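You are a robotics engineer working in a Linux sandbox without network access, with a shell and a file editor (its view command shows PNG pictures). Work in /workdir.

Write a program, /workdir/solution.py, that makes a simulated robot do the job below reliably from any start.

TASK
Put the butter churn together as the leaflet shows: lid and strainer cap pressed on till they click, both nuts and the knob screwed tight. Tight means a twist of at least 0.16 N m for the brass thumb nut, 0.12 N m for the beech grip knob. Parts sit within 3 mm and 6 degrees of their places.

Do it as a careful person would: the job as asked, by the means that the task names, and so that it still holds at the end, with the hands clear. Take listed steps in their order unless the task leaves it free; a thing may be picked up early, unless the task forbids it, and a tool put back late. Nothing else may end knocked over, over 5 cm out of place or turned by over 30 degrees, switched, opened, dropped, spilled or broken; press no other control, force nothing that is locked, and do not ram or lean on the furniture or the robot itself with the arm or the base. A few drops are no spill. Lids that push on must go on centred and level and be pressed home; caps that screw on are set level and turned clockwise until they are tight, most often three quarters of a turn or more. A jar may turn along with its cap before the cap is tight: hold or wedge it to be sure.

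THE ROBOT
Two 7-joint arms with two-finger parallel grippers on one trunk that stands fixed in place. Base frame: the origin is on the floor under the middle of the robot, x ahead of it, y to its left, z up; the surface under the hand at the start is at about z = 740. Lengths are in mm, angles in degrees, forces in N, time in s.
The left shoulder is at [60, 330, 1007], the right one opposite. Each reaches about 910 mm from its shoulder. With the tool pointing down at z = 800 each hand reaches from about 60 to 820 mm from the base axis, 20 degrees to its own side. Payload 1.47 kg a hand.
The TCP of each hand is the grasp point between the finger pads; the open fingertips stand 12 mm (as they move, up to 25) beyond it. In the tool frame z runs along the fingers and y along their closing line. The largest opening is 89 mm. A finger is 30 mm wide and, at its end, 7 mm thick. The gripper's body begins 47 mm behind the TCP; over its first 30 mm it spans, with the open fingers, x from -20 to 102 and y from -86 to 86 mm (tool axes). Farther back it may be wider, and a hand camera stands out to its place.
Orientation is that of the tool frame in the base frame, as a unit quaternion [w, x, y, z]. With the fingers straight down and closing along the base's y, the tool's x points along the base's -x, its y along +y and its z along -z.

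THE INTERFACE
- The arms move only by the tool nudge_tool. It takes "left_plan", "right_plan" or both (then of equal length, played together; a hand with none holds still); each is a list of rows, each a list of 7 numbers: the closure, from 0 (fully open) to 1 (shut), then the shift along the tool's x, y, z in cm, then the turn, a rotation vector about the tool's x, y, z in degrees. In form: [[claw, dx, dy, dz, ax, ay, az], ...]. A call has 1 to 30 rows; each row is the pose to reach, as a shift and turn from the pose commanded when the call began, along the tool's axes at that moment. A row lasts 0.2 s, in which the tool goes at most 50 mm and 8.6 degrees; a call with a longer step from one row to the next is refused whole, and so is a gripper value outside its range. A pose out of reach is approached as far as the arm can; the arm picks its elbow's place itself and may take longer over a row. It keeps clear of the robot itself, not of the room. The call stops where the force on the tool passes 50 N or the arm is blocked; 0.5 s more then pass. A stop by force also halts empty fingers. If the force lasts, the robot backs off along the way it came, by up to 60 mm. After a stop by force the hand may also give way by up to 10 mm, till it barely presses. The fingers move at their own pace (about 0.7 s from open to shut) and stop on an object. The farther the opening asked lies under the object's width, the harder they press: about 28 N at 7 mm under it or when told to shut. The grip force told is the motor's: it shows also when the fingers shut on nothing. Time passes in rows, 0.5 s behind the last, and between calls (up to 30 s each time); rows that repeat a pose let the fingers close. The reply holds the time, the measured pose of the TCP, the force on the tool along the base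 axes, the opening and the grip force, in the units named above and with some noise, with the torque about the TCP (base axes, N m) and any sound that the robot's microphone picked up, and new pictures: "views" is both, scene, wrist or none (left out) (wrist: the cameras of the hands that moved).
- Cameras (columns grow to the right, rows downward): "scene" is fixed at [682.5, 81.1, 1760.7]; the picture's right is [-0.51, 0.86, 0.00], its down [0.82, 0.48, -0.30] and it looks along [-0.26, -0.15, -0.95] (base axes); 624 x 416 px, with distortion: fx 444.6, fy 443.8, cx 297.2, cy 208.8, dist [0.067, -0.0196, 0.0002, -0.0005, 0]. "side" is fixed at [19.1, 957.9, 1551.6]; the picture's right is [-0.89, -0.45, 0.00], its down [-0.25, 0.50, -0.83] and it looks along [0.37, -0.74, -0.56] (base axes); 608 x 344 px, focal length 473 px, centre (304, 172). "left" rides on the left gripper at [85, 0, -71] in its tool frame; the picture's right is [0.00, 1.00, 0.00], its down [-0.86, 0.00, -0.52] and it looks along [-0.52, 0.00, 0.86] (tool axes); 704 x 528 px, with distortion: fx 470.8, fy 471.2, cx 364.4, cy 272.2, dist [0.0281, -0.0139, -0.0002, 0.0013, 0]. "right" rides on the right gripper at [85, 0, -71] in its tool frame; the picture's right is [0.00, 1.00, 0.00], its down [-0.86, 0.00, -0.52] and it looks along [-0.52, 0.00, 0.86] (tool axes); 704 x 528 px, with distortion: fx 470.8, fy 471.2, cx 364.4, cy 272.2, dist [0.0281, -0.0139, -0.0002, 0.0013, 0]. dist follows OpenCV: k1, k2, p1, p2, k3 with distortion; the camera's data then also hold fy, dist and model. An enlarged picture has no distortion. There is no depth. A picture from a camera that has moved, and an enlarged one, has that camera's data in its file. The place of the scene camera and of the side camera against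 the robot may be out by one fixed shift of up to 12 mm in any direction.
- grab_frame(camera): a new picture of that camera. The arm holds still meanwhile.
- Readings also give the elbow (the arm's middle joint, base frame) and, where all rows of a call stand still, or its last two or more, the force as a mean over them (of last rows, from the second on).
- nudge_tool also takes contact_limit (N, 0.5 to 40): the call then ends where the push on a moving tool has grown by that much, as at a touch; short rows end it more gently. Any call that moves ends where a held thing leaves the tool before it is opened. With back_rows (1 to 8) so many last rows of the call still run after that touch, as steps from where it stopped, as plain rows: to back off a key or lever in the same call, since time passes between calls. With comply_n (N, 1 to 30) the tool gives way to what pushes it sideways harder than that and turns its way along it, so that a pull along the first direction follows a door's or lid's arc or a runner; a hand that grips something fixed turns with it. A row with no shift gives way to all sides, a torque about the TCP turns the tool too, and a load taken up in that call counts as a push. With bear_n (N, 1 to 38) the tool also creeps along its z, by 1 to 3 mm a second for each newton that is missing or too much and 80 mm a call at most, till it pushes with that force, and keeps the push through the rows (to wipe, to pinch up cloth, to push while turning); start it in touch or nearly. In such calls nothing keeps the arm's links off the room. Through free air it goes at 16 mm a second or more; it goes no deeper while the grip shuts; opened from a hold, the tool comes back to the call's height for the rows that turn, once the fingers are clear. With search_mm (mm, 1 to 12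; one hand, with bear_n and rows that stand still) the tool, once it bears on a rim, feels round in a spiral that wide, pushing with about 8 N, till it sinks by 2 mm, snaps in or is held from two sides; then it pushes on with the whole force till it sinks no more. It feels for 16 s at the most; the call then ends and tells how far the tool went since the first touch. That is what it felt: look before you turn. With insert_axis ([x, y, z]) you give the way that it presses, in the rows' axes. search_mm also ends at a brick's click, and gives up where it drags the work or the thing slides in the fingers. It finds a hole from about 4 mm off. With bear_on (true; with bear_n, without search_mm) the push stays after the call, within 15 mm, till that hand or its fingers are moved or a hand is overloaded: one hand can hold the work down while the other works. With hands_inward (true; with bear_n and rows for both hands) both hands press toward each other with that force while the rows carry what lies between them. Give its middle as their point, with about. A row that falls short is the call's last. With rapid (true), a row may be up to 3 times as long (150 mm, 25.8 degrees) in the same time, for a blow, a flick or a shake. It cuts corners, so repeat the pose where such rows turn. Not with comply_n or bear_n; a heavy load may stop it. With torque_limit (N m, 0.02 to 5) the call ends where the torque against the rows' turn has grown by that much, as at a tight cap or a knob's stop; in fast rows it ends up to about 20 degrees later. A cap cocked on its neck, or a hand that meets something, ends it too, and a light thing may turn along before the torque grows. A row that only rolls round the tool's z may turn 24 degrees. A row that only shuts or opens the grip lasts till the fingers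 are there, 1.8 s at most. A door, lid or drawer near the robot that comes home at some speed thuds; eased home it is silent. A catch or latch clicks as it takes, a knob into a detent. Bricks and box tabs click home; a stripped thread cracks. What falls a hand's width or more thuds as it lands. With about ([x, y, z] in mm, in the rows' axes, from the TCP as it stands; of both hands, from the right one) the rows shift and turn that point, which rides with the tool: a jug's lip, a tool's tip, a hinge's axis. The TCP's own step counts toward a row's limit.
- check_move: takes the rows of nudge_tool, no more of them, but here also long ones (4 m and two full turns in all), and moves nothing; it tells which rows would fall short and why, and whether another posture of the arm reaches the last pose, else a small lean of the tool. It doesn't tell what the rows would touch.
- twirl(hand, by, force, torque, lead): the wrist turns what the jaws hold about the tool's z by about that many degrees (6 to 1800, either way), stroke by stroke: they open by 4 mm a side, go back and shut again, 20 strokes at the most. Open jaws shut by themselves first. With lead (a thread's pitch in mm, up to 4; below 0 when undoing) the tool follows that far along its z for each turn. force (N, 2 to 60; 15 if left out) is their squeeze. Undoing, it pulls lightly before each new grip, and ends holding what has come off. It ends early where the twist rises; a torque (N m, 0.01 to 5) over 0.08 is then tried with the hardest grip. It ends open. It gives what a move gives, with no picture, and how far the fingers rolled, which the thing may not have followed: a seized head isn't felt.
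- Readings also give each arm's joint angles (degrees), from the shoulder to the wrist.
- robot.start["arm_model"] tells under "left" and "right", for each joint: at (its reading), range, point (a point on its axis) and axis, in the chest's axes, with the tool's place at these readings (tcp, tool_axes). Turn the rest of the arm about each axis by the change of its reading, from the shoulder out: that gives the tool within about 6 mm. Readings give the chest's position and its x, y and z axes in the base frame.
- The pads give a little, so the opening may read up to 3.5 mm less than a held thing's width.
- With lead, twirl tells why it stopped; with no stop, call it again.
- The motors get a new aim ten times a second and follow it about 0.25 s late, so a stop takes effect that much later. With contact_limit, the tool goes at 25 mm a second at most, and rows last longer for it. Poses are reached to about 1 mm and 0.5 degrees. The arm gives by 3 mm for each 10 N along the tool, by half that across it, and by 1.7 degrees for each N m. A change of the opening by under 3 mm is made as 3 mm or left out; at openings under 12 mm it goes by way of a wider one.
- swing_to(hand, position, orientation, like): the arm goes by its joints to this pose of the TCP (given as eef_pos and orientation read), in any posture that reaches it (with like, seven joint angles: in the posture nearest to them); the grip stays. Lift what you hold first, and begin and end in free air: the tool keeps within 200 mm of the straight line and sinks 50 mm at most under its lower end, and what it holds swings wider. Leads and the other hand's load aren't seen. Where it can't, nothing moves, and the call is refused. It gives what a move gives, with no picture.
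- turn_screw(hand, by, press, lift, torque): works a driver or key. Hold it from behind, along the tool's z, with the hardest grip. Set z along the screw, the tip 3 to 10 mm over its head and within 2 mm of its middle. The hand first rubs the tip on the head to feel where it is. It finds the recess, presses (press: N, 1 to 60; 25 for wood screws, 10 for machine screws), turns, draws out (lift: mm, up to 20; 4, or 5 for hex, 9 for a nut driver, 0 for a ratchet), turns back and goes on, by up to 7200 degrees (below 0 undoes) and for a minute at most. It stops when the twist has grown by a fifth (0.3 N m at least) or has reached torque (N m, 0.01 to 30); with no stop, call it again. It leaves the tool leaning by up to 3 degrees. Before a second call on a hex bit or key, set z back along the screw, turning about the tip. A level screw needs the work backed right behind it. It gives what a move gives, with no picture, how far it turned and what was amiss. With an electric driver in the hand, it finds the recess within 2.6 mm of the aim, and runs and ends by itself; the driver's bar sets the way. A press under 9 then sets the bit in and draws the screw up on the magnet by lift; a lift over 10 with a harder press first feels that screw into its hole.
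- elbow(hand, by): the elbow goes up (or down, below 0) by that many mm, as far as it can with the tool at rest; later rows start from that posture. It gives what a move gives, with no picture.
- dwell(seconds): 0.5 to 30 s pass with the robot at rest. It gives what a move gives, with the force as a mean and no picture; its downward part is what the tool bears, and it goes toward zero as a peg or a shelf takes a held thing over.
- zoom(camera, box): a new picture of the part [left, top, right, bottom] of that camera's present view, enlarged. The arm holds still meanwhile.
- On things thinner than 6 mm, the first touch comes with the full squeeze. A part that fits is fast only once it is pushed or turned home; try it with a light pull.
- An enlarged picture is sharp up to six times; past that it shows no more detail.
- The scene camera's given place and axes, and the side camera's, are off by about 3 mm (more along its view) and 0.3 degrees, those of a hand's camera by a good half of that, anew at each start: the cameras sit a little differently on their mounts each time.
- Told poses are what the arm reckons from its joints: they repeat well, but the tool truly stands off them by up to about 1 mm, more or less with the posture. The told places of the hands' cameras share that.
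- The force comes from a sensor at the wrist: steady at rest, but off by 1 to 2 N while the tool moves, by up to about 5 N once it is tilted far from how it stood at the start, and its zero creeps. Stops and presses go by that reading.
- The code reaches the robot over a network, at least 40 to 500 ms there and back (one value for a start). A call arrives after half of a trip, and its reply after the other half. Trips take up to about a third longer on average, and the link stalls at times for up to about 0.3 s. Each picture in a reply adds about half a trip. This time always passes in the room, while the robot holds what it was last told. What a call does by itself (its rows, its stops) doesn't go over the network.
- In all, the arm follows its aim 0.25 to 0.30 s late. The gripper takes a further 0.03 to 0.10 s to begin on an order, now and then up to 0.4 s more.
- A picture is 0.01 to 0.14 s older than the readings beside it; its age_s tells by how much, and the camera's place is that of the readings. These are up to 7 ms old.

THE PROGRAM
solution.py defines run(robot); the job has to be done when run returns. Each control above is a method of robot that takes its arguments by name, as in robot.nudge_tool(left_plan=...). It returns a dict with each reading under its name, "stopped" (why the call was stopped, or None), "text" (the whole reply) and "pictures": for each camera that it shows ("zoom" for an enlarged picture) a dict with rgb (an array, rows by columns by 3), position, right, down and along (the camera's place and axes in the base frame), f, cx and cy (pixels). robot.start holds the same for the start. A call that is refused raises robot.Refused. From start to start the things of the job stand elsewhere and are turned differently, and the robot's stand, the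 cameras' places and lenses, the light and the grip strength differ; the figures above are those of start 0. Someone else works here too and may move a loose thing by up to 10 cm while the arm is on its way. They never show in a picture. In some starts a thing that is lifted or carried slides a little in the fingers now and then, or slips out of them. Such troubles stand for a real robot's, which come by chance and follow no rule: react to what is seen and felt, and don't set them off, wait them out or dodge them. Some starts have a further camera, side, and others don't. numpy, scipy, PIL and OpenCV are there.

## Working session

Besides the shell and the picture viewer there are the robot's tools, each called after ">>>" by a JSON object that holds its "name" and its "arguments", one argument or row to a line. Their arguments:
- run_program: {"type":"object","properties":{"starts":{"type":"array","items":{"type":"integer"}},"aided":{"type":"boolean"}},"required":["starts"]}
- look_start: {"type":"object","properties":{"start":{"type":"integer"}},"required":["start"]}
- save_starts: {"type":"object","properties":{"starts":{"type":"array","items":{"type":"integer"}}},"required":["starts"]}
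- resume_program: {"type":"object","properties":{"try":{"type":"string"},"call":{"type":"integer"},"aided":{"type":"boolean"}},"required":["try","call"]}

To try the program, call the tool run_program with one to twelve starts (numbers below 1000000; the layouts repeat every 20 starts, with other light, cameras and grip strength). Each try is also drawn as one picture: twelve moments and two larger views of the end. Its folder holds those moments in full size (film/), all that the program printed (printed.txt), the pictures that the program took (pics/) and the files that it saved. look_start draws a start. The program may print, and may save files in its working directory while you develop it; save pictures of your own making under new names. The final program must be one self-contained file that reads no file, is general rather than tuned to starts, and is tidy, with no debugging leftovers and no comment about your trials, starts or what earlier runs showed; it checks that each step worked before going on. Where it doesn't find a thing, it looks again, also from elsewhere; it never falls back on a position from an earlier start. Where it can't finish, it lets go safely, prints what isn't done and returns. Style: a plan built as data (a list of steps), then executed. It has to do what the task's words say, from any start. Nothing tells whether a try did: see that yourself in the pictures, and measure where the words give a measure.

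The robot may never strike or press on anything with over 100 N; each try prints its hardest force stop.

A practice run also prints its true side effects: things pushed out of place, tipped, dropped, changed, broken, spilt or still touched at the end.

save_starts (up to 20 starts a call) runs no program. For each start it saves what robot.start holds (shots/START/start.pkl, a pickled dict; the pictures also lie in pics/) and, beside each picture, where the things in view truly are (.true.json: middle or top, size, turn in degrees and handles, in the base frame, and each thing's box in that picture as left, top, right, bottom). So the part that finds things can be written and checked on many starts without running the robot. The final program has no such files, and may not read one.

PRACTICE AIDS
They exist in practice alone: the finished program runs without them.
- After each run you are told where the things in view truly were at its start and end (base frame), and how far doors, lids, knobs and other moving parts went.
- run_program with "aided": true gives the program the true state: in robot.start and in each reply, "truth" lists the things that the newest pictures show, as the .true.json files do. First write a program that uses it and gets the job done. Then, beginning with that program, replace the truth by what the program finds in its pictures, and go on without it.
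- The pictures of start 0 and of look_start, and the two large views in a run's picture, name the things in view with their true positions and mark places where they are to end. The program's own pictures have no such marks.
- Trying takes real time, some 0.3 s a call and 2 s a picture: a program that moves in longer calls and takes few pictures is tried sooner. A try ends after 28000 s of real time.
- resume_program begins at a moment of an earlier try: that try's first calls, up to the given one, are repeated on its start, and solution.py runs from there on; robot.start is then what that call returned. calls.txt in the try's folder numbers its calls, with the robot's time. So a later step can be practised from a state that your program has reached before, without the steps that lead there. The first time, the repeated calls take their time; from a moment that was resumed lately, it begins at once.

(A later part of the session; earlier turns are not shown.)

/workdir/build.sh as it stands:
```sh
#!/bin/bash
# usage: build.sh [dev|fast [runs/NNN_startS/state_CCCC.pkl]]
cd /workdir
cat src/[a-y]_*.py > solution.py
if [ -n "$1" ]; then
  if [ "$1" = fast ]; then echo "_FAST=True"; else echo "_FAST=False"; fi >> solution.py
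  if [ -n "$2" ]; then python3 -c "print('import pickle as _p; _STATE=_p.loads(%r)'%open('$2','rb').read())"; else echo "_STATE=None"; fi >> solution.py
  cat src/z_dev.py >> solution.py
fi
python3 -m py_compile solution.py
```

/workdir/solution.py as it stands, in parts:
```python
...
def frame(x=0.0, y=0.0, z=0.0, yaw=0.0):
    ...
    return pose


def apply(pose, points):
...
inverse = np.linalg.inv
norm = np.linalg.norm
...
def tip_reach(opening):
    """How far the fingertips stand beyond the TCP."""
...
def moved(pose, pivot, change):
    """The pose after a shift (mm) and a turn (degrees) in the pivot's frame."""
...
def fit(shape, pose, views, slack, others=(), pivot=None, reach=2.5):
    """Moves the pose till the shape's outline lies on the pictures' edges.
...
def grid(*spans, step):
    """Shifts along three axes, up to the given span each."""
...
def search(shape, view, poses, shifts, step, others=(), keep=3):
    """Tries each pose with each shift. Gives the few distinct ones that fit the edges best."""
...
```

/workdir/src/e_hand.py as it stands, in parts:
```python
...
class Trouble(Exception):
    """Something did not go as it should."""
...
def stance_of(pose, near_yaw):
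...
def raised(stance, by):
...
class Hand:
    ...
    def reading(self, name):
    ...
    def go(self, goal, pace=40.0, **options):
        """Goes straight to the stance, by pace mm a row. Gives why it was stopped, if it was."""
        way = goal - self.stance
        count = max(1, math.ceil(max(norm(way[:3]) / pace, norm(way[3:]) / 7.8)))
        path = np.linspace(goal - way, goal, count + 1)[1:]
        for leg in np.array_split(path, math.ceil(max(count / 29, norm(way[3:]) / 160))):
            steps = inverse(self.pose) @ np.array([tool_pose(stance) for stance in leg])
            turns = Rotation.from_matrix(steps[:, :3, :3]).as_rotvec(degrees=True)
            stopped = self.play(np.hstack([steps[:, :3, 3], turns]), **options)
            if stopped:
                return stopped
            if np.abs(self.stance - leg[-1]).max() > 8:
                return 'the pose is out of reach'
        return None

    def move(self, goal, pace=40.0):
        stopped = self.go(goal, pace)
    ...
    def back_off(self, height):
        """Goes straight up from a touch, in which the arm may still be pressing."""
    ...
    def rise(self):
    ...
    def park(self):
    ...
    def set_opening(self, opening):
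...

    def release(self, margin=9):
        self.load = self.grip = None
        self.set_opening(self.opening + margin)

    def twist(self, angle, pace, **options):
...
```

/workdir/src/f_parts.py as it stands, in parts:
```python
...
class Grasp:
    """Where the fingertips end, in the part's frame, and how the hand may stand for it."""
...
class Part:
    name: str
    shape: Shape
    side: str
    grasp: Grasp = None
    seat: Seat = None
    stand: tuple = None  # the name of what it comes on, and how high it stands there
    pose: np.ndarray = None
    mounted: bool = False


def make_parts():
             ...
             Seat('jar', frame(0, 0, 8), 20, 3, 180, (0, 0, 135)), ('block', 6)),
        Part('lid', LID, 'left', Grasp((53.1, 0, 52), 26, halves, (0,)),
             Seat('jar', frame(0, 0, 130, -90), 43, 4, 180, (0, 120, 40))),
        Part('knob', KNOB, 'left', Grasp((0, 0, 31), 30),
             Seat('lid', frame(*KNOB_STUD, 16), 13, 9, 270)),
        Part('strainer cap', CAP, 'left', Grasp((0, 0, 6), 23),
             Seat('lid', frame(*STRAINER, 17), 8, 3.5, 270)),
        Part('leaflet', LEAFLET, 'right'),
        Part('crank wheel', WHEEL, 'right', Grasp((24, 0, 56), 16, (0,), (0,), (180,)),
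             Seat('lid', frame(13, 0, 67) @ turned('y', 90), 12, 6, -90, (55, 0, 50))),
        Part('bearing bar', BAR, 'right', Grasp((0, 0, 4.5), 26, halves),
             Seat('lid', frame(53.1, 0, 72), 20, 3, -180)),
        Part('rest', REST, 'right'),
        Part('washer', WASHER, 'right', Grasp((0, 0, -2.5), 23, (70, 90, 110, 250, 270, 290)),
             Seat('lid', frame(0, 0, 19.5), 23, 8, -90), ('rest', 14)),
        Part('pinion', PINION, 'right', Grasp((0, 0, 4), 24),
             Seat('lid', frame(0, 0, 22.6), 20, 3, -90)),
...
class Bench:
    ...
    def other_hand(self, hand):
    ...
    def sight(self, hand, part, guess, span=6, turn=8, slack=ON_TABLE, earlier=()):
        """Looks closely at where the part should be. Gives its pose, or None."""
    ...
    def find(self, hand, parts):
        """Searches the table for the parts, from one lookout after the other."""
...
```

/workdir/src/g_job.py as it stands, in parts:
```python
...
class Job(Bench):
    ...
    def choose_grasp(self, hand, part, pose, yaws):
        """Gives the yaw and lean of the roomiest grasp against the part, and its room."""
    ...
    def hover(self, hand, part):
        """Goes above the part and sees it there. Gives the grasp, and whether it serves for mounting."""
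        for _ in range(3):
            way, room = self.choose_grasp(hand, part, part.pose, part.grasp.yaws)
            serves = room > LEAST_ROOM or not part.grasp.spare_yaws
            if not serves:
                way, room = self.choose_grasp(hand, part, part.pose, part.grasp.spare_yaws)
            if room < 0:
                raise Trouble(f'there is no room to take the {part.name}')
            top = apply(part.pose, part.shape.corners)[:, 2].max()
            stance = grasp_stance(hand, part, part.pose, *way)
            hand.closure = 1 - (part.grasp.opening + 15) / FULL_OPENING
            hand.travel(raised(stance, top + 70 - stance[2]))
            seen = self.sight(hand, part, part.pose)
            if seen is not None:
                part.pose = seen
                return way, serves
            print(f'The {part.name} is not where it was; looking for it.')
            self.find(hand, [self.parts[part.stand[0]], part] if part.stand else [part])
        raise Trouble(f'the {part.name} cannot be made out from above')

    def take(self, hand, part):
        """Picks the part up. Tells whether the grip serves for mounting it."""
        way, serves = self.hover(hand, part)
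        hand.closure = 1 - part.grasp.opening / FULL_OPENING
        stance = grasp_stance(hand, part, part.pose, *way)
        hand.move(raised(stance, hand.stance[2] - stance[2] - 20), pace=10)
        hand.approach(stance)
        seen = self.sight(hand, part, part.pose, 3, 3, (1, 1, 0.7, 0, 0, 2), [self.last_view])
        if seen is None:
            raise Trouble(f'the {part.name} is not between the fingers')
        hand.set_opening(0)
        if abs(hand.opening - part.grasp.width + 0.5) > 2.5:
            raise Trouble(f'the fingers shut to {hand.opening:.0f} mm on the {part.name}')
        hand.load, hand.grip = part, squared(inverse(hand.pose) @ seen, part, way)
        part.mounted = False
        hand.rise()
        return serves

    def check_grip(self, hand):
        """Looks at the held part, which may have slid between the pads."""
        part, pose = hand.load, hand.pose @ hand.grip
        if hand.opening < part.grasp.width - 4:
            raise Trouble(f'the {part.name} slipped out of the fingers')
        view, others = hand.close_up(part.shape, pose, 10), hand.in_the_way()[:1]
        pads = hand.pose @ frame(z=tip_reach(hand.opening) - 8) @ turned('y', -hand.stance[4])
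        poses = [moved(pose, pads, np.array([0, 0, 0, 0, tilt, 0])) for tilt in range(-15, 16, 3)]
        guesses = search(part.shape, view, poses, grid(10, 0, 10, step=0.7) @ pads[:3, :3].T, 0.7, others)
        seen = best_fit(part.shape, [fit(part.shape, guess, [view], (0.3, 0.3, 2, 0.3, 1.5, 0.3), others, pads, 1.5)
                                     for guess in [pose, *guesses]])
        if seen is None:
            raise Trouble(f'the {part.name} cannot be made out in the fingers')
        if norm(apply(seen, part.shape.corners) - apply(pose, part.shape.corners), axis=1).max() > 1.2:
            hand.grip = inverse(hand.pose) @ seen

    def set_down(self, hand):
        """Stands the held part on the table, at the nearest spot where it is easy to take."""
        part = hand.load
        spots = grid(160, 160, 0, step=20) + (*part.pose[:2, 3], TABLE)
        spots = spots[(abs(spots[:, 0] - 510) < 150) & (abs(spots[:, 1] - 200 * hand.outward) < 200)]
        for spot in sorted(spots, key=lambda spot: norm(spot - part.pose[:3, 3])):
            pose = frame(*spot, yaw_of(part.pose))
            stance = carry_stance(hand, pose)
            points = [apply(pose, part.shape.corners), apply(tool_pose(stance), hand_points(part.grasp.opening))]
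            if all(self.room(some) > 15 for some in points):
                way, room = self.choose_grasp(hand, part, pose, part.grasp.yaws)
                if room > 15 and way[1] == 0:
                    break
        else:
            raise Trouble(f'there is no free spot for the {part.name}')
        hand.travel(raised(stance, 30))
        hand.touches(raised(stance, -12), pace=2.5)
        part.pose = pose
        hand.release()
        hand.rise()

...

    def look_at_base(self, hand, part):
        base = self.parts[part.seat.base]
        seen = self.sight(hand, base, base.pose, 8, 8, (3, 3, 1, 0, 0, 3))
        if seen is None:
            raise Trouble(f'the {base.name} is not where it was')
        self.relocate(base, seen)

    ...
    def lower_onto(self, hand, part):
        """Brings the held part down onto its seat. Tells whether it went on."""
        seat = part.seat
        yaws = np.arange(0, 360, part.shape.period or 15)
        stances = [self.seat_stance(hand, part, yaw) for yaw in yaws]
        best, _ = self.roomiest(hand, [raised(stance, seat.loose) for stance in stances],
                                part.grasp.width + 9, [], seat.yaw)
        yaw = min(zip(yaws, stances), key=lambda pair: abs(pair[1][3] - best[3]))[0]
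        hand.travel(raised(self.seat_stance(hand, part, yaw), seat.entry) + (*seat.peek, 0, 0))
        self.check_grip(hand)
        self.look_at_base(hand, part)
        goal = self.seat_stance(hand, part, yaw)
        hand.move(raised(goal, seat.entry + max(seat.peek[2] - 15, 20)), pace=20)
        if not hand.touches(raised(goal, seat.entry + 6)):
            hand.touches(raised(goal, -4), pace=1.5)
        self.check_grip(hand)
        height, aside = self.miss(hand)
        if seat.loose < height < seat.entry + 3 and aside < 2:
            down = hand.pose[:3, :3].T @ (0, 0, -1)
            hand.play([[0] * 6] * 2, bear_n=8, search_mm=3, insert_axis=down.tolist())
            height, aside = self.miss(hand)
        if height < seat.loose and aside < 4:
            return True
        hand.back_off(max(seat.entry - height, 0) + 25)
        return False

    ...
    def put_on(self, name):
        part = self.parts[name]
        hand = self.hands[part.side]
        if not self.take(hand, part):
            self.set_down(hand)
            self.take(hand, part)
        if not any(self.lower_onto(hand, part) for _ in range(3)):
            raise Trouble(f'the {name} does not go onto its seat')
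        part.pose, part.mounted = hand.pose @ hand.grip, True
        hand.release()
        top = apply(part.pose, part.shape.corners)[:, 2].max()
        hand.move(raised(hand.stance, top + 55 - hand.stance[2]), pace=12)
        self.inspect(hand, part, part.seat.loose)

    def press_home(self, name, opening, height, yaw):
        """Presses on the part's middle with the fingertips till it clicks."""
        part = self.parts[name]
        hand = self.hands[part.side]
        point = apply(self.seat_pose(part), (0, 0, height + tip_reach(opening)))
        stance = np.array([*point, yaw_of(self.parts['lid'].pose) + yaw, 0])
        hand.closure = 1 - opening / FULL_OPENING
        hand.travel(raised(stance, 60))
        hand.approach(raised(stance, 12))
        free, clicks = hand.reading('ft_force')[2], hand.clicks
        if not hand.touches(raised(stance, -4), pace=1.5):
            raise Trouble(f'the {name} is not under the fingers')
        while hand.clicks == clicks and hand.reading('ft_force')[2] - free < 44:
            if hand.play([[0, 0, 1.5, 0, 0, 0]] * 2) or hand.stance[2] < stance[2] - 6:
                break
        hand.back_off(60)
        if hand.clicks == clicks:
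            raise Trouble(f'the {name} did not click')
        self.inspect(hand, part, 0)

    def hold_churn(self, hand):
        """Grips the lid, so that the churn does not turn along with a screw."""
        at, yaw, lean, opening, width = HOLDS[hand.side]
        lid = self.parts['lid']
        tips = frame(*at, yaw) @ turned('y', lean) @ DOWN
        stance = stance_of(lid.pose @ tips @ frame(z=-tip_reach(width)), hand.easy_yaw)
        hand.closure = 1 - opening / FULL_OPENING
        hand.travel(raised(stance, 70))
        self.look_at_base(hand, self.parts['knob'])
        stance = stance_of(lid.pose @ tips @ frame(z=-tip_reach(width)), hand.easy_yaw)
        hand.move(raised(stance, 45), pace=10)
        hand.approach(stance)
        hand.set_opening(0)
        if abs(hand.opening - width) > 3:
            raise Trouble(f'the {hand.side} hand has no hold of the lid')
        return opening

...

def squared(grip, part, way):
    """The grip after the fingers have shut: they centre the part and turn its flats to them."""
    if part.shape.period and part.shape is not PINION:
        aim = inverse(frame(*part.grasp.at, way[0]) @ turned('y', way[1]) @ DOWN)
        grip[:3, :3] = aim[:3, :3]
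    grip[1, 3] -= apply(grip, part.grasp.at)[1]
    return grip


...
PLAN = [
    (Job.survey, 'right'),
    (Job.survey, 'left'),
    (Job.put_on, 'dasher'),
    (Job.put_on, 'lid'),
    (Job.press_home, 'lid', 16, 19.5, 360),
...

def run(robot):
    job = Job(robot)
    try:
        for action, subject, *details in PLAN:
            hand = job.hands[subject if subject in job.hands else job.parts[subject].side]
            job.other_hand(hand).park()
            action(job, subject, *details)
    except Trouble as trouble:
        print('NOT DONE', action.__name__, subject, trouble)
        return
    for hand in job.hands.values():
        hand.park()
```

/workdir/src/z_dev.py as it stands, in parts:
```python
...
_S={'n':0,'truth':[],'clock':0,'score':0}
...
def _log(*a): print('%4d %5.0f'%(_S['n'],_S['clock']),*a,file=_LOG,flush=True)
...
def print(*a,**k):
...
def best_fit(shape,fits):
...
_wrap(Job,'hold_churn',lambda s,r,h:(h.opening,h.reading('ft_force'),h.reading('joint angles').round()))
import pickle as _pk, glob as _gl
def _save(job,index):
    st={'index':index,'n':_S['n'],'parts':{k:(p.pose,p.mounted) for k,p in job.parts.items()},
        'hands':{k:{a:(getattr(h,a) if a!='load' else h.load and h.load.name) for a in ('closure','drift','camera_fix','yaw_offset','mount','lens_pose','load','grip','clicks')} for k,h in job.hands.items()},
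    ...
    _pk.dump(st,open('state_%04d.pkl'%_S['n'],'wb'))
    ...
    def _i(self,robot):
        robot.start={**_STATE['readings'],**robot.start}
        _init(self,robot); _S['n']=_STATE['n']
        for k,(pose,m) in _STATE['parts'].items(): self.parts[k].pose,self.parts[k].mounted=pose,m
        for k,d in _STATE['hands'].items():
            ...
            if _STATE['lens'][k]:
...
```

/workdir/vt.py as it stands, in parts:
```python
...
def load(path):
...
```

```bash
cd /workdir
python3 - <<'E'
s=open('src/f_parts.py').read()
s=s.replace("Grasp((24, 0, 56), 16,","Grasp((28.5, 0, 56), 16,")
s=s.replace("    mounted: bool = False\n","    mounted: bool = False\n    clicks: int = 0  # how many clicks had been heard when it was picked up\n")
open('src/f_parts.py','w').write(s)

s=open('src/g_job.py').read()
old=s[s.index("        poses = [moved(pose, pads"):s.index("    def set_down")]
new='''        poses = [moved(pose, pads, np.array([0, 0, 0, 0, tilt, 0])) for tilt in range(-18, 19, 3)]
        guesses = search(part.shape, view, poses, grid(0, 0, 14, step=0.5), 0.7, others)
        kept = fit(part.shape, pose, [view], (0.3, 0.3, 0.5, 0.3, 0.4, 0.3), others, pads, 1)
        slid = [fit(part.shape, guess, [view], (0.4, 0.3, 2, 0.3, 1.5, 0.3), others, pads, 1.5) for guess in guesses]
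        seen = best_fit(part.shape, [(kept[0], kept[1] + 0.06), *slid])
        if seen is None:
            raise Trouble(f'the {part.name} cannot be made out in the fingers')
        if norm(apply(seen, part.shape.corners) - apply(pose, part.shape.corners), axis=1).max() > 1.2:
            hand.grip = inverse(hand.pose) @ seen

'''
s=s.replace(old,new)
s=s.replace("""        part.mounted = False
        hand.rise()""","""        part.mounted, part.clicks = False, hand.clicks
        hand.rise()""")
s=s.replace("""            top = apply(part.pose, part.shape.corners)[:, 2].max()
            stance = grasp_stance""","""            top = apply(part.pose, part.shape.corners)[:, 2].max()
            stance = grasp_stance""")
s=s.replace("""        for _ in range(3):
            way, room = self.choose_grasp(hand, part, part.pose, part.grasp.yaws)
            serves""","""        for _ in range(3):
            if part.pose is None:
                print(f'Looking for the {part.name}.')
                self.find(hand, [self.parts[part.stand[0]], part] if part.stand else [part])
            way, room = self.choose_grasp(hand, part, part.pose, part.grasp.yaws)
            serves""")
s=s.replace("""            seen = self.sight(hand, part, part.pose)
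            if seen is not None:
                part.pose = seen
                return way, serves
            print(f'The {part.name} is not where it was; looking for it.')
            self.find(hand, [self.parts[part.stand[0]], part] if part.stand else [part])
""","""            part.pose = self.sight(hand, part, part.pose)
            if part.pose is not None:
                return way, serves
""")
s=s.replace("""    def look_at_base(self, hand, part):
        base = self.parts[part.seat.base]
        seen = self.sight(hand, base, base.pose, 8, 8, (3, 3, 1, 0, 0, 3))
        if seen is None:
            raise Trouble(f'the {base.name} is not where it was')
""","""    def look_at(self, hand, name):
        base = self.parts[name]
        seen = self.sight(hand, base, base.pose, 8, 8, (3, 3, 1, 0, 0, 3))
        if seen is None:
            raise Trouble(f'the {name} is not where it was')
""")
s=s.replace("self.look_at_base(hand, self.parts['knob'])","self.look_at(hand, 'lid')").replace("self.look_at_base(hand, part)","self.look_at(hand, part.seat.base)")
s=s.replace("""        if not self.take(hand, part):
            self.set_down(hand)
            self.take(hand, part)
        if not any(self.lower_onto(hand, part) for _ in range(3)):
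            raise Trouble(f'the {name} does not go onto its seat')
        part.pose, part.mounted = hand.pose @ hand.grip, True
        hand.release()
        top = apply(part.pose, part.shape.corners)[:, 2].max()
        hand.move(raised(hand.stance, top + 55 - hand.stance[2]), pace=12)
""","""        if hand.load:
            self.set_down(hand)
        if not self.take(hand, part):
            self.set_down(hand)
            self.take(hand, part)
        if not any(self.lower_onto(hand, part) for _ in range(2)):
            raise Trouble(f'the {name} does not go onto its seat')
        part.pose, part.mounted = hand.pose @ hand.grip, True
        hand.release()
""")
s=s.replace("""        part.pose = pose
        hand.release()
        hand.rise()""","""        part.pose = pose
        hand.release()""")
s=s.replace("""        free, clicks = hand.reading('ft_force')[2], hand.clicks
""","""        free = hand.reading('ft_force')[2]
""").replace("hand.clicks == clicks","hand.clicks == part.clicks")
old=s[s.index("def run(robot):"):]
new='''def run(robot):
    job = Job(robot)
    for index, step in enumerate(PLAN):
        if not job.carry_out(*step):
            print('NOT DONE', step[0].__name__, step[1])
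            return
    for hand in job.hands.values():
        hand.park()
'''
s=s.replace(old,new)
s=s.replace('''

def squared(''','''
    def carry_out(self, action, subject, *details):
        """Does one step of the plan, anew after each trouble. Tells whether it is done."""
        hand = self.hands[subject if subject in self.hands else self.parts[subject].side]
        for attempt in range(5):
            try:
                if attempt:
                    self.come_clear()
                self.other_hand(hand).park()
                action(self, subject, *details)
                return True
            except Trouble as trouble:
                print(f'Trouble: {trouble}.')
        return False

    def come_clear(self):
        for hand in self.hands.values():
            if hand.load and hand.opening < hand.load.grasp.width - 4:
                hand.load.pose, hand.load = None, None
            if not hand.load:
                hand.set_opening(hand.opening + 9)
            hand.back_off(10)
            hand.rise()


def squared(''')
open('src/g_job.py','w').write(s)

s=open('src/e_hand.py').read()
s=s.replace("""    def release(self, margin=9):
        self.load = self.grip = None
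        self.set_opening(self.opening + margin)
""","""    def release(self):
        \"\"\"Lets go, and draws the fingers back till they are well clear of the load.\"\"\"
        depth = tip_reach(self.opening) - apply(self.grip, self.load.shape.corners)[:, 2].min()
        self.load = self.grip = None
        self.set_opening(self.opening + 9)
        self.move(stance_of(self.pose @ frame(z=-depth - 30), self.stance[3]), pace=12)
""")
s=s.replace("""            if np.abs(self.stance - leg[-1]).max() > 8:
                return 'the pose is out of reach'
        return None
""","""            if np.abs(self.stance - leg[-1]).max() > 8:
                nearer = norm(goal - self.stance) < norm(way) - 5
                return self.go(goal, pace, **options) if nearer else 'the pose is out of reach'
        return None
""")
open('src/e_hand.py','w').write(s)
s=open('src/z_dev.py').read()
s=s.replace("import pickle as _pk","""_go=Hand.go
def _gg(self,goal,*a,**k):
    _S['depth']=_S.get('depth',0)+1
    if _S['depth']>1: _log('   SHORT',self.side,'goal',goal,'at',self.stance,'J',self.reading('joint angles').round(),self.readings['text'][:150].replace('\\n',' | '))
    try: return _go(self,goal,*a,**k)
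    finally: _S['depth']-=1
Hand.go=_gg
import pickle as _pk""")
s=s.replace("(p.pose,p.mounted) for","(p.pose,p.mounted,p.clicks) for").replace("for k,(pose,m) in _STATE['parts'].items(): self.parts[k].pose,self.parts[k].mounted=pose,m","for k,(pose,m,*c) in _STATE['parts'].items(): self.parts[k].pose,self.parts[k].mounted,self.parts[k].clicks=pose,m,(c or [0])[0]")
open('src/z_dev.py','w').write(s)
E
./build.sh dev
```

```text
(no output)
```

>>> {"name": "run_program", "arguments": {
  "starts": [0,101,102,104],
  "aided": true
}}

```text
start 0: the program crashed; ended at 528 s after 327 calls; force stops 0; side effects: ch nut1 is still touched; picture: runs/033_start0/film.png
truly, at the start (base frame, mm): glass churn jar middle [532.0, 14.0, 811.0], turned -103.0 degrees; beech dasher middle [439.0, 204.0, 828.0], turned -76.0 degrees; brass washer middle [582.0, -298.0, 755.0], turned -59.0 degrees; brass pinion middle [453.0, -189.0, 748.0], turned -87.0 degrees; crank wheel middle [615.0, -184.0, 795.0], turned -106.0 degrees; red bearing bar middle [382.0, -248.0, 749.0], turned 28.0 degrees; red churn lid middle [594.0, 211.0, 786.0], turned -90.0 degrees; brass thumb nut middle [522.0, -236.0, 748.0], turned -106.0 degrees; brass thumb nut middle [462.0, -284.0, 748.0], turned -97.0 degrees; white strainer cap middle [469.0, 339.0, 748.0], turned -98.0 degrees; beech grip knob middle [574.0, 337.0, 768.0], turned -126.0 degrees; washer rest middle [582.0, -298.0, 747.0], turned -59.0 degrees; dasher block middle [439.0, 204.0, 753.0], turned -96.0 degrees
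truly, at the end (base frame, mm): glass churn jar middle [541.0, 2.0, 811.0], turned -104.0 degrees; beech dasher middle [541.0, 2.0, 830.0], turned -89.0 degrees; brass washer middle [541.0, 2.0, 892.0], turned 15.0 degrees; brass pinion middle [541.0, 2.0, 901.0], turned 1.0 degrees; crank wheel middle [542.0, -66.0, 925.0], turned 4.0 degrees; red bearing bar middle [542.0, -51.0, 951.0], turned 91.0 degrees; red churn lid middle [541.0, -2.0, 917.0], turned -89.0 degrees; brass thumb nut middle [517.0, -51.0, 960.0], turned -157.0 degrees; brass thumb nut middle [559.0, -39.0, 1087.0], turned -110.0 degrees; white strainer cap middle [469.0, 339.0, 748.0], turned -98.0 degrees; beech grip knob middle [574.0, 337.0, 768.0], turned -126.0 degrees; dasher block middle [439.0, 204.0, 753.0], turned -96.0 degrees; leaflet middle [798.0, -20.0, 873.0], turned -91.0 degrees
Trouble: the second nut cannot be made out in the fingers.
Trouble: the right hand was stopped: the pose is out of reach.
Trouble: the right hand was stopped: the pose is out of reach.
Traceback (most recent call last):
  File "solution.py", line 1143, in run
    if not job.carry_out(*step):
           ~~~~~~~~~~~~~^^^^^^^
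  File "solution.py", line 1091, in carry_out
    action(self, subject, *details)
    ~~~~~~^^^^^^^^^^^^^^^^^^^^^^^^^
  File "solution.py", line 1221, in w
    _log('STEP',f.__name__,a); _save(self,index); return f(self,*a)
                                                         ~^^^^^^^^^
  File "solution.py", line 988, in put_on
    self.set_down(hand)
    ~~~~~~~~~~~~~^^^^^^
  File "solution.py", line 910, in set_down
    hand.travel(raised(stance, 30))
    ~~~~~~~~~~~^^^^^^^^^^^^^^^^^^^^
  File "solution.py", line 556, in travel
    if self.go(self.over(goal)):
       ~~~~~~~^^^^^^^^^^^^^^^^^
  File "solution.py", line 1210, in _gg
    try: return _go(self,goal,*a,**k)
                ~~~^^^^^^^^^^^^^^^^^^
  File "solution.py", line 515, in go
    stopped = self.play(np.hstack([steps[:, :3, 3], turns]), **options)
  File "solution.py", line 502, in play
    stopped = self.call('nudge_tool', **{f'{self.side}_plan': plan}, **options)['stopped']
              ~~~~~~~~~^^^^^^^^^^^^^^^^^^^^^^^^^^^^^^^^^^^^^^^^^^^^^^^^^^^^^^^^
  File "solution.py", line 1171, in _c
    r=_call(self,control,**a); _S['n']+=1; _S['clock']=r.get('clock',_S['clock'])
  File "solution.py", line 493, in call
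    reply = getattr(self.robot, control)(**arguments)
Refused: row 1 steps farther than a row can; nothing moved

start 101: the program crashed; ended at 473 s after 317 calls; force stops 0; side effects: none; picture: runs/033_start101/film.png
truly, at the start (base frame, mm): glass churn jar middle [523.0, 17.0, 811.0], turned -96.0 degrees; beech dasher middle [462.0, 158.0, 828.0], turned -48.0 degrees; brass washer middle [533.0, -271.0, 755.0], turned -84.0 degrees; brass pinion middle [439.0, -171.0, 748.0], turned -114.0 degrees; crank wheel middle [526.0, -146.0, 795.0], turned -94.0 degrees; red bearing bar middle [376.0, -124.0, 749.0], turned 33.0 degrees; red churn lid middle [628.0, 283.0, 786.0], turned -89.0 degrees; brass thumb nut middle [586.0, -245.0, 748.0], turned -108.0 degrees; brass thumb nut middle [526.0, -330.0, 748.0], turned -101.0 degrees; white strainer cap middle [378.0, 260.0, 748.0], turned -63.0 degrees; beech grip knob middle [510.0, 333.0, 768.0], turned -97.0 degrees; dasher block middle [462.0, 158.0, 753.0], turned -68.0 degrees; washer rest middle [533.0, -271.0, 747.0], turned -84.0 degrees
truly, at the end (base frame, mm): glass churn jar middle [523.0, 16.0, 811.0], turned -96.0 degrees; beech dasher middle [523.0, 17.0, 830.0], turned 1.0 degrees; brass washer middle [523.0, 16.0, 892.0], turned 16.0 degrees; brass pinion middle [523.0, 16.0, 901.0], turned -179.0 degrees; crank wheel middle [525.0, -52.0, 925.0], turned 2.0 degrees; red bearing bar middle [523.0, -37.0, 951.0], turned 93.0 degrees; red churn lid middle [523.0, 12.0, 917.0], turned -88.0 degrees; brass thumb nut middle [500.0, -37.0, 960.0], turned -95.0 degrees; brass thumb nut middle [548.0, -36.0, 966.0], turned 125.0 degrees; white strainer cap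 middle [378.0, 260.0, 748.0], turned -63.0 degrees; beech grip knob middle [510.0, 333.0, 768.0], turned -97.0 degrees; leaflet middle [765.0, -37.0, 873.0], turned -91.0 degrees; dasher block middle [462.0, 159.0, 753.0], turned -68.0 degrees; washer rest middle [533.0, -271.0, 747.0], turned -84.0 degrees
Trouble: the second nut is not seen on its seat.
Looking for the second nut.
Traceback (most recent call last):
  File "solution.py", line 1143, in run
    if not job.carry_out(*step):
           ~~~~~~~~~~~~~^^^^^^^
  File "solution.py", line 1091, in carry_out
    action(self, subject, *details)
    ~~~~~~^^^^^^^^^^^^^^^^^^^^^^^^^
  File "solution.py", line 1221, in w
    _log('STEP',f.__name__,a); _save(self,index); return f(self,*a)
                                                         ~^^^^^^^^^
  File "solution.py", line 989, in put_on
    if not self.take(hand, part):
           ~~~~~~~~~^^^^^^^^^^^^
  File "solution.py", line 862, in take
    way, serves = self.hover(hand, part)
                  ~~~~~~~~~~^^^^^^^^^^^^
  File "solution.py", line 844, in hover
    self.find(hand, [self.parts[part.stand[0]], part] if part.stand else [part])
    ~~~~~~~~~^^^^^^^^^^^^^^^^^^^^^^^^^^^^^^^^^^^^^^^^^^^^^^^^^^^^^^^^^^^^^^^^^^^
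  File "solution.py", line 771, in find
    hand.travel(np.array(lookout) * (1, hand.outward, 1, hand.outward, 1))
    ~~~~~~~~~~~^^^^^^^^^^^^^^^^^^^^^^^^^^^^^^^^^^^^^^^^^^^^^^^^^^^^^^^^^^^
  File "solution.py", line 555, in travel
    self.rise()
    ~~~~~~~~~^^
  File "solution.py", line 550, in rise
    self.move(top)
    ~~~~~~~~~^^^^^
  File "solution.py", line 524, in move
    stopped = self.go(goal, pace)
  File "solution.py", line 1210, in _gg
    try: return _go(self,goal,*a,**k)
                ~~~^^^^^^^^^^^^^^^^^^
  File "solution.py", line 515, in go
    stopped = self.play(np.hstack([steps[:, :3, 3], turns]), **options)
  File "solution.py", line 502, in play
    stopped = self.call('nudge_tool', **{f'{self.side}_plan': plan}, **options)['stopped']
              ~~~~~~~~~^^^^^^^^^^^^^^^^^^^^^^^^^^^^^^^^^^^^^^^^^^^^^^^^^^^^^^^^
  File "solution.py", line 1171, in _c
    r=_call(self,control,**a); _S['n']+=1; _S['clock']=r.get('clock',_S['clock'])
  File "solution.py", line 493, in call
    reply = getattr(self.robot, control)(**arguments)
Refused: row 1 steps farther than a row can; nothing moved

start 102: the program crashed; ended at 518 s after 324 calls; force stops 0; side effects: ch nut1 is still touched; picture: runs/033_start102/film.png
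truly, at the start (base frame, mm): glass churn jar middle [510.0, 39.0, 811.0], turned -95.0 degrees; beech dasher middle [493.0, 227.0, 828.0], turned -95.0 degrees; brass washer middle [694.0, -306.0, 755.0], turned -67.0 degrees; brass pinion middle [479.0, -148.0, 748.0], turned -83.0 degrees; crank wheel middle [610.0, -161.0, 795.0], turned -94.0 degrees; red bearing bar middle [382.0, -207.0, 749.0], turned 14.0 degrees; red churn lid middle [628.0, 244.0, 786.0], turned -91.0 degrees; brass thumb nut middle [450.0, -292.0, 748.0], turned -107.0 degrees; brass thumb nut middle [475.0, -341.0, 748.0], turned -61.0 degrees; white strainer cap middle [558.0, 362.0, 748.0], turned -72.0 degrees; beech grip knob middle [387.0, 365.0, 768.0], turned -94.0 degrees; dasher block middle [493.0, 227.0, 753.0], turned -115.0 degrees; washer rest middle [694.0, -306.0, 747.0], turned -67.0 degrees
truly, at the end (base frame, mm): glass churn jar middle [509.0, 39.0, 811.0], turned -96.0 degrees; beech dasher middle [509.0, 39.0, 830.0], turned -91.0 degrees; brass pinion middle [509.0, 39.0, 901.0], turned -1.0 degrees; crank wheel middle [508.0, -29.0, 925.0], turned 4.0 degrees; red bearing bar middle [508.0, -14.0, 951.0], turned -91.0 degrees; red churn lid middle [509.0, 34.0, 917.0], turned -91.0 degrees; brass thumb nut middle [484.0, -14.0, 960.0], turned -40.0 degrees; brass thumb nut middle [535.0, -15.0, 1018.0], turned -138.0 degrees; white strainer cap middle [558.0, 362.0, 748.0], turned -72.0 degrees; beech grip knob middle [387.0, 365.0, 768.0], turned -94.0 degrees; leaflet middle [815.0, -42.0, 873.0], turned -95.0 degrees; dasher block middle [493.0, 228.0, 753.0], turned -115.0 degrees; washer rest middle [694.0, -306.0, 747.0], turned -67.0 degrees
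Trouble: the second nut cannot be made out in the fingers.
Traceback (most recent call last):
  File "solution.py", line 1143, in run
    if not job.carry_out(*step):
           ~~~~~~~~~~~~~^^^^^^^
  File "solution.py", line 1089, in carry_out
    self.come_clear()
    ~~~~~~~~~~~~~~~^^
  File "solution.py", line 1104, in come_clear
    hand.rise()
    ~~~~~~~~~^^
  File "solution.py", line 550, in rise
    self.move(top)
    ~~~~~~~~~^^^^^
  File "solution.py", line 524, in move
    stopped = self.go(goal, pace)
  File "solution.py", line 1210, in _gg
    try: return _go(self,goal,*a,**k)
                ~~~^^^^^^^^^^^^^^^^^^
  File "solution.py", line 515, in go
    stopped = self.play(np.hstack([steps[:, :3, 3], turns]), **options)
  File "solution.py", line 502, in play
    stopped = self.call('nudge_tool', **{f'{self.side}_plan': plan}, **options)['stopped']
              ~~~~~~~~~^^^^^^^^^^^^^^^^^^^^^^^^^^^^^^^^^^^^^^^^^^^^^^^^^^^^^^^^
  File "solution.py", line 1171, in _c
    r=_call(self,control,**a); _S['n']+=1; _S['clock']=r.get('clock',_S['clock'])
  File "solution.py", line 493, in call
    reply = getattr(self.robot, control)(**arguments)
Refused: row 1 steps farther than a row can; nothing moved

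start 104: the program crashed; ended at 515 s after 312 calls; force stops 0; side effects: ch nut1 is still touched; picture: runs/033_start104/film.png
truly, at the start (base frame, mm): glass churn jar middle [481.0, 15.0, 811.0], turned -92.0 degrees; beech dasher middle [383.0, 223.0, 828.0], turned -80.0 degrees; brass washer middle [607.0, -257.0, 755.0], turned -105.0 degrees; brass pinion middle [456.0, -95.0, 748.0], turned -99.0 degrees; crank wheel middle [565.0, -127.0, 795.0], turned -112.0 degrees; red bearing bar middle [388.0, -164.0, 749.0], turned 15.0 degrees; red churn lid middle [625.0, 304.0, 786.0], turned -90.0 degrees; brass thumb nut middle [465.0, -250.0, 748.0], turned -98.0 degrees; brass thumb nut middle [399.0, -326.0, 748.0], turned -115.0 degrees; white strainer cap middle [505.0, 296.0, 748.0], turned -119.0 degrees; beech grip knob middle [406.0, 329.0, 768.0], turned -86.0 degrees; dasher block middle [383.0, 223.0, 753.0], turned -100.0 degrees; washer rest middle [607.0, -257.0, 747.0], turned -105.0 degrees; leaflet middle [788.0, 9.0, 873.0], turned -85.0 degrees
truly, at the end (base frame, mm): glass churn jar middle [482.0, 11.0, 811.0], turned -96.0 degrees; beech dasher middle [482.0, 11.0, 830.0], turned -95.0 degrees; brass washer middle [482.0, 11.0, 892.0], turned -19.0 degrees; brass pinion middle [482.0, 11.0, 901.0], turned 85.0 degrees; crank wheel middle [476.0, -57.0, 925.0], turned -5.0 degrees; red bearing bar middle [477.0, -42.0, 951.0], turned -95.0 degrees; red churn lid middle [481.0, 6.0, 917.0], turned -95.0 degrees; brass thumb nut middle [453.0, -40.0, 960.0], turned -96.0 degrees; brass thumb nut middle [496.0, -38.0, 980.0], turned 171.0 degrees; white strainer cap middle [505.0, 296.0, 748.0], turned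 -119.0 degrees; beech grip knob middle [406.0, 329.0, 768.0], turned -86.0 degrees; leaflet middle [788.0, 9.0, 873.0], turned -85.0 degrees; dasher block middle [382.0, 223.0, 753.0], turned -100.0 degrees; washer rest middle [607.0, -257.0, 747.0], turned -105.0 degrees
Traceback (most recent call last):
  File "solution.py", line 1143, in run
    if not job.carry_out(*step):
           ~~~~~~~~~~~~~^^^^^^^
  File "solution.py", line 1091, in carry_out
    action(self, subject, *details)
    ~~~~~~^^^^^^^^^^^^^^^^^^^^^^^^^
  File "solution.py", line 1221, in w
    _log('STEP',f.__name__,a); _save(self,index); return f(self,*a)
                                                         ~^^^^^^^^^
  File "solution.py", line 992, in put_on
    if not any(self.lower_onto(hand, part) for _ in range(2)):
           ~~~^^^^^^^^^^^^^^^^^^^^^^^^^^^^^^^^^^^^^^^^^^^^^^^
  File "solution.py", line 992, in <genexpr>
    if not any(self.lower_onto(hand, part) for _ in range(2)):
               ~~~~~~~~~~~~~~~^^^^^^^^^^^^
  File "solution.py", line 1199, in w
    r=f(self,*a,**k); _log(' ',name,after(self,r,*a)); return r
  File "solution.py", line 935, in lower_onto
    hand.travel(raised(self.seat_stance(hand, part, yaw), seat.entry) + (*seat.peek, 0, 0))
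    ~~~~~~~~~~~^^^^^^^^^^^^^^^^^^^^^^^^^^^^^^^^^^^^^^^^^^^^^^^^^^^^^^^^^^^^^^^^^^^^^^^^^^^^
  File "solution.py", line 558, in travel
    self.move(goal)
    ~~~~~~~~~^^^^^^
  File "solution.py", line 524, in move
    stopped = self.go(goal, pace)
  File "solution.py", line 1210, in _gg
    try: return _go(self,goal,*a,**k)
                ~~~^^^^^^^^^^^^^^^^^^
  File "solution.py", line 515, in go
    stopped = self.play(np.hstack([steps[:, :3, 3], turns]), **options)
  File "solution.py", line 502, in play
    stopped = self.call('nudge_tool', **{f'{self.side}_plan': plan}, **options)['stopped']
              ~~~~~~~~~^^^^^^^^^^^^^^^^^^^^^^^^^^^^^^^^^^^^^^^^^^^^^^^^^^^^^^^^
  File "solution.py", line 1171, in _c
    r=_call(self,control,**a); _S['n']+=1; _S['clock']=r.get('clock',_S['clock'])
  File "solution.py", line 493, in call
    reply = getattr(self.robot, control)(**arguments)
Refused: row 1 steps farther than a row can; nothing moved
```

```bash
cd /workdir; ./lg 033_start0 | awk '/put_on \(.first nut/{p=1} p' | cut -c1-200 | head -50; echo; ./lg 033_start104 | awk '/STEP screw/{p=1} p' | cut -c1-200 | head -40
```

```text
 197 295 STEP put_on ('first nut',)
 197 295 choose_grasp ('first nut', (210, 0), 18.0)
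 202 303 sight first nut 0.87 [522.3 -236.7 740.2 -0.2 0. ] TRUE [522. -236. 740. -106. 0.]
 205 307 sight first nut 0.67 [522.1 -235.8 740.4 -0.2 0. ] TRUE [522. -236. 740. -106. 0.]
 211 316 grip first nut 1.00 d [0.3 -0. -0.3] [0.1 0.2 0. ] at [0.6 -0. 24.6] w 22.3 F 27.8 [509.5 -41.6 1006.4 -42.6 0.9] TRUE [510. -41. 1006. -148. 1.]
 212 316 sight lid 0.73 [531.1 13.2 870.1 -88. 0.3] TRUE [532.8 14.5 870. -88. 0. ]
 215 323 right ['contact_limit'] touch[] [508.6 -40.9 988. -193.1 -0.3] F [0. 0.7 0.5] w 22.3 J [-87. -32. 104. 97. 32. 77. 24.]
 216 323 grip first nut 0.99 d [0. 0.1 0.1] [-0.2 0.1 -0. ] at [0.6 -0. 24.6] SLID w 22.3 F 27.8 [509.5 -40.6 958.2 -43. 0. ] TRUE [510. -40. 958. -149. 0.]
 216 323 lower_onto ('first nut', True, 'off', ([0.9, 0.3, 6.3]), ([509. , -40.4, 987. , -193.1, -0.3]), ([0. , 0.7, 0.5]))
 219 326 sight first nut 0.91 [508.7 -40.8 957.6 -43. 0. ] TRUE [510. -40. 958. -149. 0.]
 220 328 STEP screw_tight ('first nut', 10.3, 0.16)
 226 337 sight lid 0.73 [531.4 14. 870.4 -88.2 0.3] TRUE [532.8 14.5 870. -88. 0. ]
 229 343 hold_churn (5.5, ([0.5, 0.4, -0.6]), ([22., 13., -6., 118., 61., 52., 67.]))
 232 348 sight lid 0.53 [531.3 12.9 870.6 -86.9 0.3] TRUE [532.8 14.5 870. -88. 0. ]
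 233 348 sight first nut 0.91 [509. -40.8 957.5 -41.8 0. ] TRUE [510. -40. 958. -149. 0.]
 266 447 right ['torque_limit'] the torque grew by the amount [] [509.5 -40.8 988. -97.1 0.1] F [-0.6 0.8 -0.2] w 22.1 J [-99. -19. 124. 98. 17. 71. -62.]
 279 463 tighten (0.24, -44)
 285 472 sight first nut 0.88 [509.6 -41.1 951.9 -41.7 0. ] TRUE [510. -40. 952. -156. 0.]
 287 477 STEP put_on ('second nut',)
 287 477 choose_grasp ('second nut', (210, 0), 18.0)
 290 482 SHORT right goal [461.6 -283.9 827.4 -149.9 0. ] at [461.5 -285.1 836.9 -149.6 -0. ] J [-82. 34. 90. 138. -45. 53. 10.] clock: 482.5 | left_eef_pos: [391.5, 339.7, 1085.9] | left_orientation:
 292 483 sight second nut 0.90 [461.7 -285. 740.1 0.4 0. ] TRUE [462. -284. 740. -97. 0.]
 295 488 sight second nut 0.85 [461.6 -284.8 740. 0.4 0. ] TRUE [462. -284. 740. -97. 0.]
 298 493 SHORT right goal [461.6 -285.6 1085. -148.3 -0.1] at [461.8 -284.6 1046.2 -146.3 -0.5] J [-95. 37. 120. 117. -32. 86. 3.] clock: 493.1 | left_eef_pos: [391.6, 339.6, 1085.9] | left_orientatio
 300 496 SHORT right goal [557.2 -39.1 1085. -175.5 0.2] at [547.6 -57.7 1084.1 -175.4 0. ] J [-15. 29. 63. 75. -26. 92. 40.] clock: 496.5 | left_eef_pos: [391.6, 339.8, 1086.0] | left_orientation: [0
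 303 498 grip second nut 0.93 d [-0. -0.1 -3.5] [0. 0.3 -0. ] at [0.5 -0. 24.6] w 22.8 F 27.6 [557.6 -39.9 1009.9 -24. 0.6] TRUE [558. -40. 1010. -123. 1.]
 304 498 sight lid 0.76 [531.7 12.8 869.9 -87.4 0.3] TRUE [532.8 14.5 870. -88. 0. ]
 305 501 SHORT right goal [557.2 -39.4 1019.9 -176. 0.2] at [556.6 -39.6 1029.7 -174.5 -0. ] J [-14. 33. 62. 80. -29. 85. 44.] clock: 500.7 | left_eef_pos: [391.6, 339.7, 1086.0] | left_orientation: [
 307 504 SHORT right goal [557.2 -39.4 995.9 -176. 0.2] at [557. -39.4 1008. -174.4 -0.2] J [-14. 33. 62. 83. -29. 82. 44.] clock: 503.6 | left_eef_pos: [391.6, 339.7, 1086.0] | left_orientation: [0.0
 309 509 right ['contact_limit'] touch[] [557.3 -39.3 990. -174.2 -0.2] F [0. 0.8 0.1] w 22.8 J [-14. 33. 61. 85. -29. 79. 44.]
 310 509 grip second nut 0.47 d [-0.4 -0.2 -11.6] [-0. -0.2 -0.5] at [0.5 -0. 24.6] w 22.8 F 28.3 [557.7 -39.3 942.8 -20.3 0. ] TRUE [559. -39. 958. -124. 0.]
 310 509 PRINT Trouble: the second nut cannot be made out in the fingers.
 314 514 SHORT right goal [557.6 -39.4 1052. -172.6 -0.1] at [557.5 -39.3 1030.5 -168.2 -0.4] J [-12. 32. 61. 79. -28. 85. 40.] clock: 514.0 | left_eef_pos: [391.4, 339.8, 1095.8] | left_orientation: 
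 315 515 SHORT right goal [557.6 -39.4 1052. -172.6 -0.1] at [557.4 -38.9 1037.7 -166.5 -0.5] J [-12. 33. 61. 77. -28. 87. 39.] clock: 515.3 | left_eef_pos: [391.4, 339.8, 1095.8] | left_orientation: 
 316 516 PRINT Trouble: the right hand was stopped: the pose is out of reach.
 321 522 STEP put_on ('second nut',)
 321 522 choose_grasp ('second nut', (210, 0), 18.0)
 322 523 PRINT Trouble: the right hand was stopped: the pose is out of reach.
 326 527 STEP put_on ('second nut',)
 326 527 choose_grasp ('second nut', (210, 0), 18.0)

 220 322 STEP screw_tight ('first nut', 10.3, 0.16)
 226 333 sight lid 0.79 [481.3 14.1 870.5 -91.2 0.4] TRUE [481.1 14.5 870. -91. 0. ]
 229 339 hold_churn (5.4, ([0.6, 0.8, 0.4]), ([39., 7., -22., 127., 63., 53., 64.]))
 232 344 sight lid 0.47 [481.7 14.6 870.6 -87.9 0.4] TRUE [480.1 15.5 870. -91. 0. ]
 233 344 sight first nut 0.87 [456.9 -38. 957.6 16.8 1.8] TRUE [456. -38. 958. -85. 0.]
 266 436 right ['torque_limit'] the torque grew by the amount [] [457.6 -38.8 987.8 -51.5 -0.3] F [-0.6 -0.1 -0.6] w 22.4 J [16. 4. 21. 109. -2. 67. -91.]
 282 456 tighten (0.23, -31)
 288 464 sight first nut 0.85 [458.2 -38.2 952.5 16.8 1.8] TRUE [456. -38. 952. -92. 0.]
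 290 469 STEP put_on ('second nut',)
 290 469 choose_grasp ('second nut', (210, 0), 18.0)
 294 475 sight second nut 0.92 [399.7 -325.9 740. -0. 0. ] TRUE [399. -326. 740. -115. 0.]
 297 479 sight second nut 0.92 [399.6 -326. 739.6 -0.1 0. ] TRUE [399. -326. 740. -115. 0.]
 300 484 SHORT right goal [399.8 -326.1 1085. -149.8 0.5] at [403.4 -325.5 1093.9 -149.8 0.7] J [8. -26. -6. 121. -2. 85. -27.] clock: 484.1 | left_eef_pos: [389.6, 340.5, 1085.4] | left_orientation: 
 304 490 grip second nut 0.98 d [-0.2 0.1 0.5] [0.2 -0.1 -0.1] at [-0.4 -0. 25.6] w 22.8 F 28.1 [506.7 -36.9 1006.4 -72.7 0. ] TRUE [506. -37. 1007. 172. 0.]
 305 490 sight lid 0.82 [481.8 14.3 870. -90.1 0.4] TRUE [481. 15.5 870. -90. 0. ]
 308 496 right ['contact_limit'] touch[] [504.4 -39.2 986.2 -225.8 2.9] F [0.3 0.4 0.2] w 22.8 J [16. 12. 20. 100. -6. 69. 82.]
 309 496 grip second nut 0.81 d [-0.5 0.7 4.8] [0.1 -0. 0.1] at [-0.4 -0. 25.6] w 22.8 F 28.0 [505.3 -40.2 959.6 -74.8 25.3] TRUE [504. -40. 958. 171. 0.]
 310 514 right ['bear_n', 'search_mm', 'insert_axis'] [] [502.1 -41.6 987. -227.6 4.3] F [4.2 -5.4 7.9] w 22.8 J [16. 11. 19. 101. -5. 69. 83.]
 311 515 lower_onto ('second nut', False, 'off', ([-7.3, 0.8, 24.9]), ([496.2, -37.7, 999.8, -227. , 4.2]), ([-0.4, 0.2, -1.3]))
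```

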